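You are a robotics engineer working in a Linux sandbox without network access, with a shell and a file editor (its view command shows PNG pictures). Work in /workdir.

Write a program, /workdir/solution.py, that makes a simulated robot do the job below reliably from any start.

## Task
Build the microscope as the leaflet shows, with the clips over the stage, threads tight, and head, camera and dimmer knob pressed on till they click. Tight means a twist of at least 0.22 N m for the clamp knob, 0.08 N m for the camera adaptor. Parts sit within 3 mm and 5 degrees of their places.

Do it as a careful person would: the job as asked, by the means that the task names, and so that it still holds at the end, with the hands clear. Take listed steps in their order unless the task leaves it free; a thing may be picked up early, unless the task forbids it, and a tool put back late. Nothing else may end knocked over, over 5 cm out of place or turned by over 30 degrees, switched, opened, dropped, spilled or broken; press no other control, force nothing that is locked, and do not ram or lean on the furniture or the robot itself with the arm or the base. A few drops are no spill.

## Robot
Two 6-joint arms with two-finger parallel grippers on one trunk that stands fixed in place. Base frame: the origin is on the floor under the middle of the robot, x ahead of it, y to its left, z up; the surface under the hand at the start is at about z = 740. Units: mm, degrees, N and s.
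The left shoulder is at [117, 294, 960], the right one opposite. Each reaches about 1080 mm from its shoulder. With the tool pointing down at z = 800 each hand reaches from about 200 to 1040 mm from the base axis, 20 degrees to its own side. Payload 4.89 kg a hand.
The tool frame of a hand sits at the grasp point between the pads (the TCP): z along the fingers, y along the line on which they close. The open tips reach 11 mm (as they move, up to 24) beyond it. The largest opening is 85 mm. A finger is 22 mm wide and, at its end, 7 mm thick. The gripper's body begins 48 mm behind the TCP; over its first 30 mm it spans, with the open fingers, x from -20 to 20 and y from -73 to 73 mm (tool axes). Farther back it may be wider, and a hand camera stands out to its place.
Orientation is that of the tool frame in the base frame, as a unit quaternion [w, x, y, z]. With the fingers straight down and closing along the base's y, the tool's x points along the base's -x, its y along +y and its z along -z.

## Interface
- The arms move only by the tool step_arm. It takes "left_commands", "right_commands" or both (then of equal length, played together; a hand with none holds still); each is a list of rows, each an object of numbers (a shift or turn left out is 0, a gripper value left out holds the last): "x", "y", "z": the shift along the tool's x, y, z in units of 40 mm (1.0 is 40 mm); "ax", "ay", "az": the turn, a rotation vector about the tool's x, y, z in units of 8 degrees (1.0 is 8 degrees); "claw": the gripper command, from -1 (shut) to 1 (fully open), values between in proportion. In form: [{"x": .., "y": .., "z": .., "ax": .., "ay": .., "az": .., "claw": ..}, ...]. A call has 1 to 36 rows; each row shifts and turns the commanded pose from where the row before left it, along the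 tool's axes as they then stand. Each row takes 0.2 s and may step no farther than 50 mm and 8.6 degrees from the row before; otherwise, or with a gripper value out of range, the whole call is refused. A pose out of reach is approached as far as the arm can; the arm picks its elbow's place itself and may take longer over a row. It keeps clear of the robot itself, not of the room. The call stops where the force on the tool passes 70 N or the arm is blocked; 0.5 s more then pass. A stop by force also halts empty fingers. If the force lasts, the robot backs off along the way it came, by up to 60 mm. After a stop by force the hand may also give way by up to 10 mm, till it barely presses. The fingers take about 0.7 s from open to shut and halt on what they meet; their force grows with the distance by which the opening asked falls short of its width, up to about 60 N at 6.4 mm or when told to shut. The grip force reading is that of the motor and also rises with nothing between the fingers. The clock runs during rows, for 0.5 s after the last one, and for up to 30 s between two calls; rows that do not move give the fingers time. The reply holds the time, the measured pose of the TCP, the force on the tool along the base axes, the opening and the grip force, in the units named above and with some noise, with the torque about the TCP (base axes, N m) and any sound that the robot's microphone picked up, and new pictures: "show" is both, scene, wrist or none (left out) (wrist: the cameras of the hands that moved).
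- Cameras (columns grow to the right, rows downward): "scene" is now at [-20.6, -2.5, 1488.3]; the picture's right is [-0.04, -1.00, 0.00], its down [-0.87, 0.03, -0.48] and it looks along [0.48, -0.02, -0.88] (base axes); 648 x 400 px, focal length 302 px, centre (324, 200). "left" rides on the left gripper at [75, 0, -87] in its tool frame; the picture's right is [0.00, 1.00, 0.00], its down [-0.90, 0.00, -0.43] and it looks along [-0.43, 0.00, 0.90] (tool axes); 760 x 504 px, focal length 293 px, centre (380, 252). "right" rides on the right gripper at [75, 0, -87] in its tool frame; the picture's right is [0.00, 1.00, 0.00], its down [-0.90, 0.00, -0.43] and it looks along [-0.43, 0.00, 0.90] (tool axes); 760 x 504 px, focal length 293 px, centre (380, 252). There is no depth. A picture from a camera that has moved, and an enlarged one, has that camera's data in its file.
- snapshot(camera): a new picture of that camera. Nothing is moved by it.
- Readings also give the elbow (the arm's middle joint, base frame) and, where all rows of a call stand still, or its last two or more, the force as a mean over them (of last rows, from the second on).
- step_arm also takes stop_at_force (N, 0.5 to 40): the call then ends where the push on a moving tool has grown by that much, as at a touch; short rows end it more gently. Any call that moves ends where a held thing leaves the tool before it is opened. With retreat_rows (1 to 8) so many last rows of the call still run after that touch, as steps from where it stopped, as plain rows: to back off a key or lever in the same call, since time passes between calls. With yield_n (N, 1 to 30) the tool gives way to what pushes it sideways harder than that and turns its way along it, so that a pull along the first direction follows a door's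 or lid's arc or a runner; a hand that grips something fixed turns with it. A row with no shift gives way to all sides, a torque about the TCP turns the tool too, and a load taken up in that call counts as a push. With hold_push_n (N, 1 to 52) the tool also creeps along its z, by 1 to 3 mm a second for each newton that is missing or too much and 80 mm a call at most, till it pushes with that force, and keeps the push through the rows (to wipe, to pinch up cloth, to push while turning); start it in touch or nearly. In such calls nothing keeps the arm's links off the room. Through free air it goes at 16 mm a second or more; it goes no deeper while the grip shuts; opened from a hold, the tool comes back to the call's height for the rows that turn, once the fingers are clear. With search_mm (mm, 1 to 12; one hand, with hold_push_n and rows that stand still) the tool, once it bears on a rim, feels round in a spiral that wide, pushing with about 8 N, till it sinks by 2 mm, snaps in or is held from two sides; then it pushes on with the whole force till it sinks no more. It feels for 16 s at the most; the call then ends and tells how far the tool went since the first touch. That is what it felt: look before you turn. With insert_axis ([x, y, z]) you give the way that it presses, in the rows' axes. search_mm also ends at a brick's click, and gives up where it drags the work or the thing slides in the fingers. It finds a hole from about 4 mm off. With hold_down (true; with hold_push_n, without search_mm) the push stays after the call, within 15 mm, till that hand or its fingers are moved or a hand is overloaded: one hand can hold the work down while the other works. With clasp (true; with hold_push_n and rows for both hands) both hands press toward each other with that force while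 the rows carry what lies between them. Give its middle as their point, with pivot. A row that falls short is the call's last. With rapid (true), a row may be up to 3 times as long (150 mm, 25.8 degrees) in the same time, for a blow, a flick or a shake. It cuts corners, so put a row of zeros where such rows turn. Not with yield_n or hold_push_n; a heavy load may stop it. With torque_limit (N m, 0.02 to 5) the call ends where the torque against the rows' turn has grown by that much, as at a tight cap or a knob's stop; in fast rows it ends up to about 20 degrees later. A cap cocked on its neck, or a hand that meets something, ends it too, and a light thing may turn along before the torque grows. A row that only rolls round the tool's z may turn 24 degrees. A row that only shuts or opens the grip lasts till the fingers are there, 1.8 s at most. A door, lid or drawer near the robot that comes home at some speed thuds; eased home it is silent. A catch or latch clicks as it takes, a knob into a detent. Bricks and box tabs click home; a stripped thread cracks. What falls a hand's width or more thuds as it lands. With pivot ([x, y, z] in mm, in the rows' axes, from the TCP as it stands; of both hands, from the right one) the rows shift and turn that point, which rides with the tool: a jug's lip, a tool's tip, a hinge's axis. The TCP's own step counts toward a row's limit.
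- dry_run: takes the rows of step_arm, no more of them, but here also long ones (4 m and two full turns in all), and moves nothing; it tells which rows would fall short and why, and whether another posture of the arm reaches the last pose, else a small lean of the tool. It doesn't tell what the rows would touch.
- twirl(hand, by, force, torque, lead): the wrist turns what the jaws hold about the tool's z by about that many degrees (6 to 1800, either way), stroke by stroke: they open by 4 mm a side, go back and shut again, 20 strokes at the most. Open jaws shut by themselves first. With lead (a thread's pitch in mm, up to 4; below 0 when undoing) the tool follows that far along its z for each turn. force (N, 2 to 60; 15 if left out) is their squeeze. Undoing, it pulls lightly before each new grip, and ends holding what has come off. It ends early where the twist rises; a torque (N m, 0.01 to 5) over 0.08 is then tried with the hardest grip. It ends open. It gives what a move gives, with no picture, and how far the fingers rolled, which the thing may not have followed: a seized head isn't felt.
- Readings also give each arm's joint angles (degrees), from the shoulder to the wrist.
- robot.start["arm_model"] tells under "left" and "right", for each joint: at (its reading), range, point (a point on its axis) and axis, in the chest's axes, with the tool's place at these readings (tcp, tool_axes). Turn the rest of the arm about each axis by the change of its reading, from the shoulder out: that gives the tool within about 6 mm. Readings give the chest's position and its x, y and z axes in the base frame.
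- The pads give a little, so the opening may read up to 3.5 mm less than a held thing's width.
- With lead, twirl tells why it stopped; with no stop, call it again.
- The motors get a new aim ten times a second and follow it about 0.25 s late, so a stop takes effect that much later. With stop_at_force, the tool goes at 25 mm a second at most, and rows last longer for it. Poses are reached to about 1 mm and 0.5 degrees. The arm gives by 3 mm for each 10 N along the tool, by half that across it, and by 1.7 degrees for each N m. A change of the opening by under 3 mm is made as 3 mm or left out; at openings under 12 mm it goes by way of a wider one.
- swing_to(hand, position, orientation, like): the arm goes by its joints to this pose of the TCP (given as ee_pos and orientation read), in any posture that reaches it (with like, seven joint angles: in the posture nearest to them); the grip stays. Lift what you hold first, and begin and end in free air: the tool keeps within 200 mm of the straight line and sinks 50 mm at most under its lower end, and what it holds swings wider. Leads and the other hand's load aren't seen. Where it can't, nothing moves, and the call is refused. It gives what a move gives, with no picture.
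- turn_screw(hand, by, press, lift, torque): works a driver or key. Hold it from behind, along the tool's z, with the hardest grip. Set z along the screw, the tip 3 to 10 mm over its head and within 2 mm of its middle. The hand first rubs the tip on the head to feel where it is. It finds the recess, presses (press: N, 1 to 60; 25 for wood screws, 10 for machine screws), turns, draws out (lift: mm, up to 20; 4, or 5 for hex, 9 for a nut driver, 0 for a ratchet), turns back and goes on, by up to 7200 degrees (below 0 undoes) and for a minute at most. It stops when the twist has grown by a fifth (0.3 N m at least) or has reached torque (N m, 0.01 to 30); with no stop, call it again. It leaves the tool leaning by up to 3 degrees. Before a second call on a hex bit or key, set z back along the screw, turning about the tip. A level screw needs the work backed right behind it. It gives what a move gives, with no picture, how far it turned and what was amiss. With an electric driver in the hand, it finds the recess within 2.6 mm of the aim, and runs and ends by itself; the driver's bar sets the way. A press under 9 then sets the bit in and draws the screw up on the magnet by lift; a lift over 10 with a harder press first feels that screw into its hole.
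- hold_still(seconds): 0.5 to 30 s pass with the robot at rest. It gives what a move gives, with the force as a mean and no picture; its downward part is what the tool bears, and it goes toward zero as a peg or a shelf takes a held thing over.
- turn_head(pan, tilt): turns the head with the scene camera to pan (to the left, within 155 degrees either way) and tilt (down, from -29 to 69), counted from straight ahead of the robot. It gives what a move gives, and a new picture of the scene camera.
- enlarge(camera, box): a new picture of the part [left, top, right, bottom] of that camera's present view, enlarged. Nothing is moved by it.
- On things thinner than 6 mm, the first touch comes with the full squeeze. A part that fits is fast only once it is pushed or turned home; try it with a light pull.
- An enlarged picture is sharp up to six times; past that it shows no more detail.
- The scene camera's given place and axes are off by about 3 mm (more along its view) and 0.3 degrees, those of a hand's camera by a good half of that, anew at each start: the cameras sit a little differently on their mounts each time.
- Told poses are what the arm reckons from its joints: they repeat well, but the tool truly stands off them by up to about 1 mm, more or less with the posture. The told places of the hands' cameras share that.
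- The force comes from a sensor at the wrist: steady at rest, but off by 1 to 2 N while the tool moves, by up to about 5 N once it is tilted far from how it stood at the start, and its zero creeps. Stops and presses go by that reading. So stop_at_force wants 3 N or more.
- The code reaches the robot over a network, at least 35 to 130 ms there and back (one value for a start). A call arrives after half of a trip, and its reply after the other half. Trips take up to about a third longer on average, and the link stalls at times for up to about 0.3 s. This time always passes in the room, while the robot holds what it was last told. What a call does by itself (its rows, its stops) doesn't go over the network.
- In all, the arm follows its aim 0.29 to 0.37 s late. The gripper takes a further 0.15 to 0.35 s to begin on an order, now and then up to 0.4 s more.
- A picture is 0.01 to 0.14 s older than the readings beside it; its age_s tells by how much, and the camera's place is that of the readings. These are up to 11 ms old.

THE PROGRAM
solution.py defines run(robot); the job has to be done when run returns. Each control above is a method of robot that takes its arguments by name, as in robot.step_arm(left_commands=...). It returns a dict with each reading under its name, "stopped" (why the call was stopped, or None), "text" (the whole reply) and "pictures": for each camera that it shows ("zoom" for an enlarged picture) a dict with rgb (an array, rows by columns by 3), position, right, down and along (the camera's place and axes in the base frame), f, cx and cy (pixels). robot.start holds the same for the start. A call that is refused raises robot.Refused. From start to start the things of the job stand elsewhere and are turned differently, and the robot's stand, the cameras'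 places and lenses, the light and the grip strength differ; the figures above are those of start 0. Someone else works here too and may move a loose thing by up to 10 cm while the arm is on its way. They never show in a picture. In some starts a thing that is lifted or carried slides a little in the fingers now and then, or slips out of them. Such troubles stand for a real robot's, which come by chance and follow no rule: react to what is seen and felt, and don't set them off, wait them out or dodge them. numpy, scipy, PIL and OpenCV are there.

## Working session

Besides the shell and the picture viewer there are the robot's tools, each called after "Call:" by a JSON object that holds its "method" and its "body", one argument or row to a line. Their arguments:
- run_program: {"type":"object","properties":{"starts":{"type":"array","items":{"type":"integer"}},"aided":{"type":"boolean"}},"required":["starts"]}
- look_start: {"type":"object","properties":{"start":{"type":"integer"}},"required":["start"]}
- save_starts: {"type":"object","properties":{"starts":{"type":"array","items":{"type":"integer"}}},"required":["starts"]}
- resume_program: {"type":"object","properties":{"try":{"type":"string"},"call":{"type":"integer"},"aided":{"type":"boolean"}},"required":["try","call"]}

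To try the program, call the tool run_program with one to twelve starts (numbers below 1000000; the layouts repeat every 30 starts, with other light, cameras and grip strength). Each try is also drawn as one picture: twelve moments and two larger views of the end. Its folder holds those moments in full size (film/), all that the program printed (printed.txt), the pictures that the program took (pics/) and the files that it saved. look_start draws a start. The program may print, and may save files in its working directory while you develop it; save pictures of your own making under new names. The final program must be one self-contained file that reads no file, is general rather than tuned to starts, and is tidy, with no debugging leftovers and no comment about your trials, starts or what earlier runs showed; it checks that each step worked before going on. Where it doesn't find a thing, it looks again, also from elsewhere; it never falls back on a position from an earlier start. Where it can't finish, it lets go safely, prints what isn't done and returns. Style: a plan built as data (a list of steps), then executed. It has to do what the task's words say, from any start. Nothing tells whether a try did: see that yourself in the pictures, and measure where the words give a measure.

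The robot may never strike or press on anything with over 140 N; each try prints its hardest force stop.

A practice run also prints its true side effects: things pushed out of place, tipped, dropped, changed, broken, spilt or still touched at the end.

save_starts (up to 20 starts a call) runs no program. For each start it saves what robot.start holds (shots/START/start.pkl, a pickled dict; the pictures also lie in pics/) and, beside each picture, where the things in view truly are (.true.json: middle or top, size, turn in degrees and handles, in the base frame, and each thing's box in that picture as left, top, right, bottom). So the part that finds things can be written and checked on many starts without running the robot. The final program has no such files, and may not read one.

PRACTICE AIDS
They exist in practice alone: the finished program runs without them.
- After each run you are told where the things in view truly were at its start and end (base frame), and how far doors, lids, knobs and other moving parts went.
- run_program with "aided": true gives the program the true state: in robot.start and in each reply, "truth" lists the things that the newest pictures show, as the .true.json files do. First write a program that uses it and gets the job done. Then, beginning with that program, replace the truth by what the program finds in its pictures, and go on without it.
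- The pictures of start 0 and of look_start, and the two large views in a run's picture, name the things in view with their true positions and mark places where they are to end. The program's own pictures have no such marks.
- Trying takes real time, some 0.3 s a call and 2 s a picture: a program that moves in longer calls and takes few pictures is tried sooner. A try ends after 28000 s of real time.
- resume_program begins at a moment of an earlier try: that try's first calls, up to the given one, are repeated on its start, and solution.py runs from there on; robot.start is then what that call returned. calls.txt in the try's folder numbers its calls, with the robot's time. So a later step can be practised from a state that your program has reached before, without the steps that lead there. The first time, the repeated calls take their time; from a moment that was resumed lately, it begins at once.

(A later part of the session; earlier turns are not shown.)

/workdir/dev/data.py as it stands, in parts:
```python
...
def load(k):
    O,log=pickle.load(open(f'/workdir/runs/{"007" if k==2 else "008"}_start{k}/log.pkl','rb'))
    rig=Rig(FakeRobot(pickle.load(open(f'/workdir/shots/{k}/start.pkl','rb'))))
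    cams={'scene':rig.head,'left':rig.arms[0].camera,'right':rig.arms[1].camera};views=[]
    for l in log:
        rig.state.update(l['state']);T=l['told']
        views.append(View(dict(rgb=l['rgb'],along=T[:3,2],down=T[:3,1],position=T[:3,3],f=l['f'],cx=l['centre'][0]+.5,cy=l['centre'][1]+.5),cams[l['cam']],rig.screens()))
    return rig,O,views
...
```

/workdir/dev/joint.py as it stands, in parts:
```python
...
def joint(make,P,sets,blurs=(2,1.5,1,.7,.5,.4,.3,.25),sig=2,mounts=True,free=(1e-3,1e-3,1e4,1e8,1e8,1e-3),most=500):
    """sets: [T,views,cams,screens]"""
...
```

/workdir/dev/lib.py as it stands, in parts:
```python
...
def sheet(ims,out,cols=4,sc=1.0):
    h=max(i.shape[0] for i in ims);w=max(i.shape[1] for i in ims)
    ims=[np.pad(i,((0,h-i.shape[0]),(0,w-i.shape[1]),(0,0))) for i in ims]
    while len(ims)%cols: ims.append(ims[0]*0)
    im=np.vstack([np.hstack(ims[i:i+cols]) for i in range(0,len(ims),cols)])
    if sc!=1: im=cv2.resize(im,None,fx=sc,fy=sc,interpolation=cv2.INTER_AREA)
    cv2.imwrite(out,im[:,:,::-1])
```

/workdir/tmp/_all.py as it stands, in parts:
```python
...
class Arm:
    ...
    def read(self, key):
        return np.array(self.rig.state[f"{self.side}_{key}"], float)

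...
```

```bash
cd /workdir && cat src/g_motion.py dev/lib.py dev/data.py dev/joint.py dev/r_survey.py dev/t.py dev/build.py tile.py
```

```text
# ---------------------------------------------------------------------------
# Moving the arms
# ---------------------------------------------------------------------------

ROW_SHIFT, ROW_TURN, MOST_ROWS = 47.0, 8.2, 36


class Trouble(Exception):
    """Something did not go as planned; the message says what."""


class Dropped(Trouble):
    """The hand has lost what it held."""


def pointing(yaw, lean=0.0, position=(0, 0, 0)):
    """A tool pose with the fingers down, leaning toward where its camera looks."""
    return frame(-Z, bearing(yaw + 90), position) @ turn(Y, -lean)


def line(A, B):
    return lambda fractions: between(A, B, fractions)


def row_lengths(poses):
    """The steps between poses, in rows at full speed."""
    shifts = np.linalg.norm(np.diff(poses[:, :3, 3], axis=0), axis=1)
    turns = np.linalg.norm(rotvec(poses[:-1, :3, :3].transpose(0, 2, 1) @ poses[1:, :3, :3]), axis=1)
    return np.maximum(shifts / ROW_SHIFT, turns / ROW_TURN) + 1e-6


def sampled(leg):
    """Fractions along a leg of a way, close enough together to check it."""
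    return np.linspace(0, 1, 3 + math.ceil(4 * row_lengths(leg(np.linspace(0, 1, 9))).sum()))


def paced(leg, fractions, room):
    """The poses of a leg's rows: slow near things and at both ends."""
    lengths = row_lengths(leg(fractions))
    gone = np.cumsum(lengths) - lengths / 2
    speed = np.clip(ndimage.minimum_filter1d(room, 7)[1:] / 35, 0.25, 1.0)
    speed = np.minimum(speed, 0.3 + 0.6 * np.minimum(gone, lengths.sum() - gone))
    time = np.concatenate([[0], np.cumsum(lengths / speed)])
    return list(leg(np.interp(np.linspace(0, time[-1], math.ceil(time[-1]) + 1)[1:], time, fractions)))


class Arm:
    def __init__(self, rig, side, chain):
        self.rig, self.side, self.chain = rig, side, chain
        self.sign = 1 if side == "left" else -1
        self.aim = self.tool
        self.load = None        # the held part and its pose in the tool's frame
        picture = rig.state["pictures"][side]
        self.camera = Camera(side, picture, inverse(self.tool))

    def read(self, key):
        return np.array(self.rig.state[f"{self.side}_{key}"], float)

    @property
    def tool(self):
        return pose(Rotation.from_quat(np.roll(self.read("orientation"), -1)).as_matrix(), self.read("ee_pos"))

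    @property
    def opening(self):
        return float(np.clip(self.read("opening"), 0, WIDEST))

    @property
    def other(self):
        return next(arm for arm in self.rig.arms if arm is not self)

    def bodies(self):
        return self.chain.bodies(self.read("joint angles")[self.chain.moving]) + hand_parts(self.opening, self.tool)

    def room(self, poses, opening=None, load=None, skip=(), far=35.0, bodies=None):
        """How far hand, arm and load are from everything else at each pose; -99 where out of reach."""
        q, reached = self.chain.solve(poses)
        room = np.full(len(poses), -99.0)
        if not reached.any():
            return room
        poses, balls = poses[reached], self.chain.balls(q[reached])
        things = [body for body in (self.rig.bodies if bodies is None else bodies) if body not in skip]
        points, radii = hand_skin(round(self.opening if opening is None else opening))
        if load is not None:
            points = np.concatenate([points, load.skin])
            radii = np.concatenate([radii, np.zeros(len(load.shape.skin))])
        far_things = [*things, *self.other.bodies()]
        moving = self.chain.ball_joints > 0
        room[reached] = np.minimum.reduce([
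            clearance(apply(poses.astype(np.float32), points), radii, things + self.rig.stand, far),
            clearance(balls[:, moving], self.chain.ball_radii[moving] + 10, far_things, far),
            clearance(apply(poses, HAND_BALLS[:, :3]), HAND_BALLS[:, 3] + 10, far_things[len(things):], far),
            self.chain.self_clearance(balls, poses) - 15])
        return room

    def play(self, poses, opening=None, wait=0, **options):
        """Send the tool through poses, one a row; then wait so many rows."""
        rows = []
        for T in poses:
            step = inverse(self.aim) @ T
            rows.append(dict(zip(("x", "y", "z", "ax", "ay", "az"),
                                 map(float, [*step[:3, 3] / 40, *rotvec(step) / 8]))))
            self.aim = T
        rows += [{} for _ in range(wait)]
        if opening is not None:
            rows[0]["claw"] = float(np.clip(2 * opening / WIDEST - 1, -1, 1))
        held = self.opening
        for first in range(0, len(rows), MOST_ROWS):
            reply = self.rig.call("step_arm", **{f"{self.side}_commands": rows[first:first + MOST_ROWS]}, **options)
            if reply["stopped"]:
                break
        if reply["stopped"] or options.keys() & {"hold_push_n", "yield_n"} or gap(self.tool, self.aim)[0] > 3:
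            self.aim = self.tool
        if self.load is not None and opening is None and self.opening < held - 4:
            raise Dropped(f"the {self.load.shape.name} slipped out of the {self.side} hand")
        return reply

    def slide(self, goal, speed=50.0, **options):
        """Go straight to a pose at so many mm a second."""
        shifts, turns = gap(self.aim, goal)
        count = max(1, math.ceil(max(shifts / min(0.2 * speed, ROW_SHIFT), turns / min(0.1 * speed, ROW_TURN))))
        return self.play(between(self.aim, goal, np.arange(1, count + 1) / count), **options)

    def grip(self, opening):
        self.play([], opening, wait=4)
        return self.opening

    def _swing(self, A, B):
        q = self.chain.solve(np.array([A, B]))[0]
        return lambda fractions: self.chain.forward(q[0] + np.asarray(fractions)[:, None] * (q[1] - q[0]))

    def route(self, goal, opening=None):
        """The rows' poses of a clear way to goal: straight there, else up, over and down."""
        start = self.aim
        opening = max(self.opening, opening or 0.0)
        ends = self.room(np.array([start, goal]), opening, self.load)
        if ends[1] < 0:
            return None
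        for rise in (None, 0, 25, 60, 110, 170, 240, 320):
            A, B = (T if rise is None else moved(T, (max(start[2, 3], goal[2, 3]) + rise - T[2, 3]) * Z)
                    for T in (start, goal))
            near = rise is None and gap(start, goal)[0] < 60
            legs = [(self._swing(A, B), min(0.8 * ends.min(), 12) if near else 18),
                    (line(start, A), min(ends[0] - 1.5, 8)), (line(B, goal), min(ends[1] - 1.5, 8))]
            rows = []
            for leg, needed in legs:
                fractions = sampled(leg)
                room = self.room(leg(fractions), opening, self.load)
                if room.min() < needed:
                    break
                rows.append(paced(leg, fractions, room) if max(gap(*leg([0, 1]))) > 0.05 else [])
            else:
                return rows[1] + rows[0] + rows[2] or [goal]
        return None

    def travel(self, goal, opening=None):
        rows = self.route(goal, opening)
        if rows is None:
            raise Trouble(f"no clear way for the {self.side} hand")
        reply = self.play(rows, opening)
        if reply["stopped"] or gap(self.tool, goal)[0] > 3:
            raise Trouble(f"the {self.side} hand was held up on its way")

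    def park(self):
        goal = pointing(0, 0, (340, 370 * self.sign, 1150))
        if gap(self.aim, goal)[0] > 5:
            self.travel(goal)

    def facing(self, point, yaw, lean, distance, row=0.36):
        """The tool pose at which the camera has the point so far off, and so far down its picture."""
        T = pointing(yaw, lean)
        lens = T @ self.camera.seat
        ray = lens[:3, :3] @ unit([0, (row - 0.5) * self.camera.size[1], self.camera.f])
        return moved(T, point - distance * ray - lens[:3, 3])

    def look(self, point, span):
        return self.rig.picture(self.camera, self.tool, point, span)


class Rig:
    """The robot, and what it knows of the things before it."""

    def __init__(self, robot):
        self.robot, self.state = robot, dict(robot.start)
        self.bodies = []
        chest = pose(np.array(self.state["chest axes"]).T, self.state["chest position"])
        self.stand = [Body(STAND, chest)]
        self.arms = [Arm(self, side, Chain(self.state["arm_model"][side], chest)) for side in ("left", "right")]
        self.head = Camera("scene", self.state["pictures"]["scene"], np.eye(4))

    def call(self, control, **arguments):
        reply = getattr(self.robot, control)(**arguments)
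        self.state.update(reply)
        return reply

    def face(self, point):
        """Turn the head to a point, and give the picture."""
        way = point - self.head.seat[:3, 3]
        picture = self.call("turn_head", pan=heading(way), tilt=min(angle(way, Z) - 90, 68.0))["pictures"]["scene"]
        self.head.seat = camera_pose(picture)
        return View(picture, self.head, self.screens())

    def screens(self):
        return [body for arm in self.arms for body in arm.bodies()]

    def picture(self, camera, carrier, point, span):
        """An enlarged picture, span mm high, round a point."""
        seen = apply(inverse(carrier @ camera.seat), point)
        size = camera.size
        half = size * np.clip(camera.f * span / max(seen[2], 1) / size[1], 1 / 6, 1) / 2
        middle = np.clip(size / 2 + camera.f * seen[:2] / max(seen[2], 1), half, size - half)
        box = [float(v) for v in (*(middle - half), *(middle + half))]
        return View(self.call("enlarge", camera=camera.name, box=box)["pictures"]["zoom"], camera, self.screens())
import glob,pickle,json,time,sys,os
_src=''.join(open(f).read() for f in sorted(glob.glob('/workdir/src/*.py')))
open('/workdir/tmp/_all.py','w').write(_src)
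exec(compile(_src,'/workdir/tmp/_all.py','exec'))
np.set_printoptions(precision=2,suppress=True,linewidth=170)
def overlay(view,bodies,screens=(),color=(255,0,255),most=900,gamma=.75,im=None):
    if im is None: im=(255*(view.rgb/255.)**gamma).astype('u1')
    tones=view.toned()
    for b in bodies:
        t=Trace(b,view,tones,[s for s in screens if s is not b],1,most)
        if t.count:
            for p in view.project(apply(b.T,t.local))[0]:
                cv2.circle(im,(int(p[0]*16),int(p[1]*16)),14,color,-1,cv2.LINE_AA,4)
    return im
def sheet(ims,out,cols=4,sc=1.0):
    h=max(i.shape[0] for i in ims);w=max(i.shape[1] for i in ims)
    ims=[np.pad(i,((0,h-i.shape[0]),(0,w-i.shape[1]),(0,0))) for i in ims]
    while len(ims)%cols: ims.append(ims[0]*0)
    im=np.vstack([np.hstack(ims[i:i+cols]) for i in range(0,len(ims),cols)])
    if sc!=1: im=cv2.resize(im,None,fx=sc,fy=sc,interpolation=cv2.INTER_AREA)
    cv2.imwrite(out,im[:,:,::-1])
exec(open('/workdir/dev/lib.py').read())
STARTS=[0,2,3,5,6,7,8,10,13,14,16,17,19]
class FakeRobot:
    def __init__(s,st): s.start=st
def load(k):
    O,log=pickle.load(open(f'/workdir/runs/{"007" if k==2 else "008"}_start{k}/log.pkl','rb'))
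    rig=Rig(FakeRobot(pickle.load(open(f'/workdir/shots/{k}/start.pkl','rb'))))
    cams={'scene':rig.head,'left':rig.arms[0].camera,'right':rig.arms[1].camera};views=[]
    for l in log:
        rig.state.update(l['state']);T=l['told']
        views.append(View(dict(rgb=l['rgb'],along=T[:3,2],down=T[:3,1],position=T[:3,3],f=l['f'],cx=l['centre'][0]+.5,cy=l['centre'][1]+.5),cams[l['cam']],rig.screens()))
    return rig,O,views
def truth(k):
    T={}
    for f in glob.glob(f'/workdir/shots/{k}/pics/*.true.json'):
        for t in json.load(open(f))['things']: T[(t['name'],tuple(t['centre']))]=t
    return list(T.values())
def ortho(v,O,z,x0,x1,y0,y1,res=1):
    xs,ys=np.meshgrid(np.arange(x1,x0,-res),np.arange(y1,y0,-res),indexing='ij')
    p,d=v.project(np.stack([xs+O[0],ys+O[1],np.full(xs.shape,z)],-1))
    return cv2.remap(v.rgb,p.astype('f4'),None,cv2.INTER_LINEAR)
exec(open('/workdir/dev/data.py').read())
def joint(make,P,sets,blurs=(2,1.5,1,.7,.5,.4,.3,.25),sig=2,mounts=True,free=(1e-3,1e-3,1e4,1e8,1e8,1e-3),most=500):
    """sets: [T,views,cams,screens]"""
    P=dict(P);P0=dict(P);keys=list(P);K=len(keys)
    for blur in blurs:
        S=make(**P);D=[cKDTree(make(**{**P,k:P[k]+.1}).edges) for k in keys]
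        HH=np.eye(K)/sig**2;gg=np.array([-(P[k]-P0[k])/sig**2 for k in keys]);per=[];sup=[]
        for st in sets:
            T,views,cams,scr=st;n=K+6+18;H=np.zeros((n,n));g=np.zeros(n);mid=apply(T,S.middle)
            H[K:K+6,K:K+6]+=np.diag(free)
            for c,cam in enumerate(cams):
                firm=slack(*((3,.3) if cam.name=='scene' else (1.8,.18)))*(1 if mounts else 1e6);i=K+6+6*c
                H[i:i+6,i:i+6]+=firm
                if mounts: g[i:i+6]-=firm@np.concatenate([cam.mount[:3,3],np.radians(rotvec(cam.mount))])
            for v in views:
                t=Trace(Body(S,T),v,v.toned(),scr,2*blur+1,most)
                if t.count<10: continue
                miss,bel,pts,nor=t.match(T,blur);sup.append(t.match(T,.2)[1].mean());J=np.zeros((len(miss),n));R=v.T[:3,:3];i=K+6+6*cams.index(v.camera)
                J[:,K:K+6]=np.column_stack([nor,np.cross(pts-mid,nor)]);J[:,i:i+6]=-np.column_stack([nor@R,np.cross(pts-v.eye,nor)@R])
                for j,tree in enumerate(D):
                    d=(tree.data[tree.query(t.local)[1]]-t.local)/.1;d[np.linalg.norm(d,axis=1)>2.5]=0;J[:,j]=((d@T[:3,:3].T)*nor).sum(1)
                w=bel/(bel+.15)/(40*(blur**2+.04));H+=(J.T*w)@J;g+=J.T@(w*miss)
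            A=np.linalg.inv(H[K:,K:]);B=H[:K,K:];HH+=H[:K,:K]-B@A@B.T;gg+=g[:K]-B@A@g[K:];per.append((A,B,g[K:],mid))
        d=np.linalg.solve(HH,gg)
        for st,(A,B,g,mid) in zip(sets,per):
            x=(A@(g-B.T@d)).reshape(-1,6);st[0]=twist(x[0],mid)@st[0]
            for cam,s in zip(st[2],x[1:]): cam.mount=cam.mount@twist(s,np.zeros(3))
        for k,v in zip(keys,d): P[k]+=float(v)
        print(blur,round(float(np.mean(sup)),2),' '.join(f'{k}={v:.2f}' for k,v in P.items()))
    return make(**P),P
BASE={0:(395,25),2:(445,-75),3:(545,-75),5:(495,-25),6:(545,-75),7:(495,-25),8:(395,125),10:(395,75),13:(495,25),14:(545,25),16:(395,-25),17:(495,25),19:(445,25)}
def cams(rig): return [rig.head,rig.arms[0].camera,rig.arms[1].camera]
def bench(k):
    T=shift(*BASE[k],750)
    return [Body(KIT['table'],T@shift(215,0,-10)),Body(KIT['mat'],T@shift(100,0,-10)),Body(KIT['leaflet'],T@shift(179,90)),Body(KIT['base'],T)]
import pickle
def run(robot):
    rig=Rig(robot);log=[];f=open('log.txt','w')
    def keep(kind,v): log.append(dict(kind=kind,cam=v.camera.name,rgb=v.rgb,told=v.told,f=v.f,centre=v.centre,state={k:x for k,x in rig.state.items() if k not in('pictures','text','truth')}))
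    for arm in rig.arms:
        arm.slide(moved(arm.aim,max(0,1150-arm.aim[2,3])*Z),200)
    for arm in rig.arms: arm.park()
    v=rig.face(np.array([430,0,750.]));keep('scene',v)
    r,g,b=v.rgb.astype(float).transpose(2,0,1)
    m=((b>1.25*r)&(g>1.08*r)&(b>50)).astype('u1')
    for b_ in v.screens:
        p,d=v.project(apply(b_.T,b_.shape.corners))
        if (d>5).sum()>3: cv2.fillConvexPoly(m,cv2.convexHull(p[d>5].astype('i4')),0)
    n,lab,st,c=cv2.connectedComponentsWithStats(m);k=lab[150:260,250:400];k=np.bincount(k[k>0]).argmax()
    yy,xx=np.nonzero(lab==k);d=np.column_stack([(xx-v.centre[0])/v.f,(yy-v.centre[1])/v.f,np.ones(len(xx))])@v.T[:3,:3].T
    P=v.eye+d*((750-v.eye[2])/d[:,2:])
    O=np.array([np.percentile(P[:,0],.5)+168,np.percentile(P[:,1],.5)+316,750]);print(O)
    rig.bodies+=[Body(KIT['base'],shift(*O)),Body(KIT['mat'],shift(*O)@shift(102,-4)),Body(KIT['leaflet'],shift(*O)@shift(179,88)@turn(Y,-57)),
      Body(Shape('wall',[block((2000,100),0,1500,OTHER)],spacing=300),shift(*O)@shift(0,690+50-20,-200))]
    for dx in (-70,170):
        for dy in (-240,240):
            keep('tile',rig.picture(rig.head,np.eye(4),O+[dx,dy,0],340))
    for arm in rig.arms:
        s=arm.sign
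        for dx,dy,yaw in ((20,110,-90*s),(40,300,-90*s),(-60,300,0),(-40,120,0),(40,330,90*s),(30,120,90*s))+(((190,230,0),) if s<0 else ()):
            pt=O+[dx,dy*s,10]
            C=np.array([arm.facing(pt,yaw+dyaw,lean,d) for d in (310,350) for dyaw in (0,20,-20) for lean in (0,10,-10)])
            room=arm.room(C);i=np.argmax(room>20)
            try:
                if room[i]<=20: raise Trouble('none')
                arm.travel(C[i]);keep('wrist',arm.look(pt,330))
                print(arm.side,dx,dy,i,rig.state['t'],np.round(arm.tool[:3,3]-arm.aim[:3,3],2),np.round(rotvec(arm.tool[:3,:3]@arm.aim[:3,:3].T),2),file=f)
            except Trouble as e: print(arm.side,dx,dy,yaw,e,rig.state['stopped'])
        arm.park()
    pickle.dump((O,log),open('log.pkl','wb'))
exec(open('/workdir/dev/joint.py').read())
for n,s in KIT.items():
    if s.spacing<=3: print(n,s.balance,[round(angle(T[2,:3],Z)) for T in s.rests])
rig,O,V=load(5)
t=time.time();E=[Evidence(v,750) for v in V];print(time.time()-t,[round(e.zoom,2) for e in E])
t=time.time()
for e in E:
    for b in bench(5): e.explain(b)
print(time.time()-t)
pal=np.array([(0,0,0),(90,90,90),(20,20,90),(255,255,255),(160,160,160),(255,0,0),(0,0,255),(150,120,0),(255,255,0),(255,128,0),(100,150,200),(200,200,160),(255,0,255),(0,0,0),(0,0,0),(0,0,0)],'u1')
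ims=[]
for i in (2,5,12):
    e=E[i];ims+=[cv2.resize(V[i].rgb,(e.width,e.height)),pal[e.known&15],np.repeat(((e.edges.max(2).astype(int)+10)*8).astype('u1')[...,None],3,2)]
sheet(ims,'tmp/a.png',3)
import glob,sys
s=''.join(open(f).read() for f in sorted(glob.glob('/workdir/src/*.py')))
for f in sys.argv[1:]: s+='\n\n'+open(f).read()
open('/workdir/solution.py','w').write(s);compile(s,'solution.py','exec');print(s.count('\n'),'lines')
import sys
from PIL import Image
def tile(files,out,cols=2,scale=1.0):
    ims=[Image.open(f).convert('RGB') for f in files]
    ims=[i.resize((int(i.width*scale),int(i.height*scale)),Image.LANCZOS) for i in ims]
    w=max(i.width for i in ims);h=max(i.height for i in ims)
    rows=(len(ims)+cols-1)//cols
    S=Image.new('RGB',(w*cols,h*rows))
    for k,i in enumerate(ims): S.paste(i,((k%cols)*w,(k//cols)*h))
    S.save(out)
if __name__=='__main__':
    tile(sys.argv[4:],sys.argv[1],int(sys.argv[2]),float(sys.argv[3]))
```

View /workdir/start0/pics/000_scene.png

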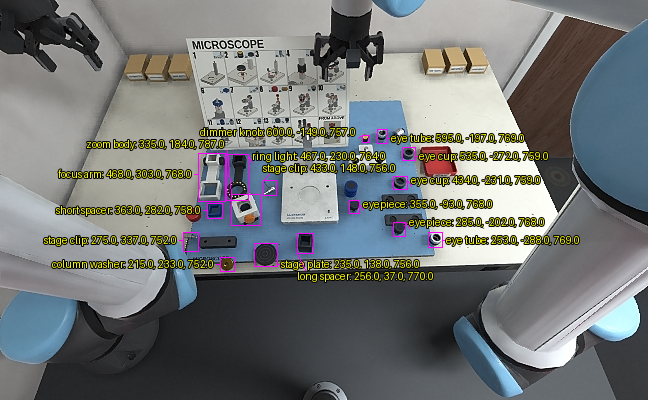

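```bash
cd /workdir && cat > dev/t.py <<'E'
exec(open('/workdir/dev/joint.py').read())
rig,O,V=load(13)
print(len(V),[v.rgb.shape for v in V][:7])
sheet([cv2.resize(v.rgb,(600,390),interpolation=cv2.INTER_AREA) for v in V[1:13]],'tmp/a.png',3)
E
python dev/t.py
```

```text
18 [(400, 648, 3), (400, 648, 3), (400, 648, 3), (400, 648, 3), (400, 648, 3), (504, 760, 3), (504, 760, 3)]
```

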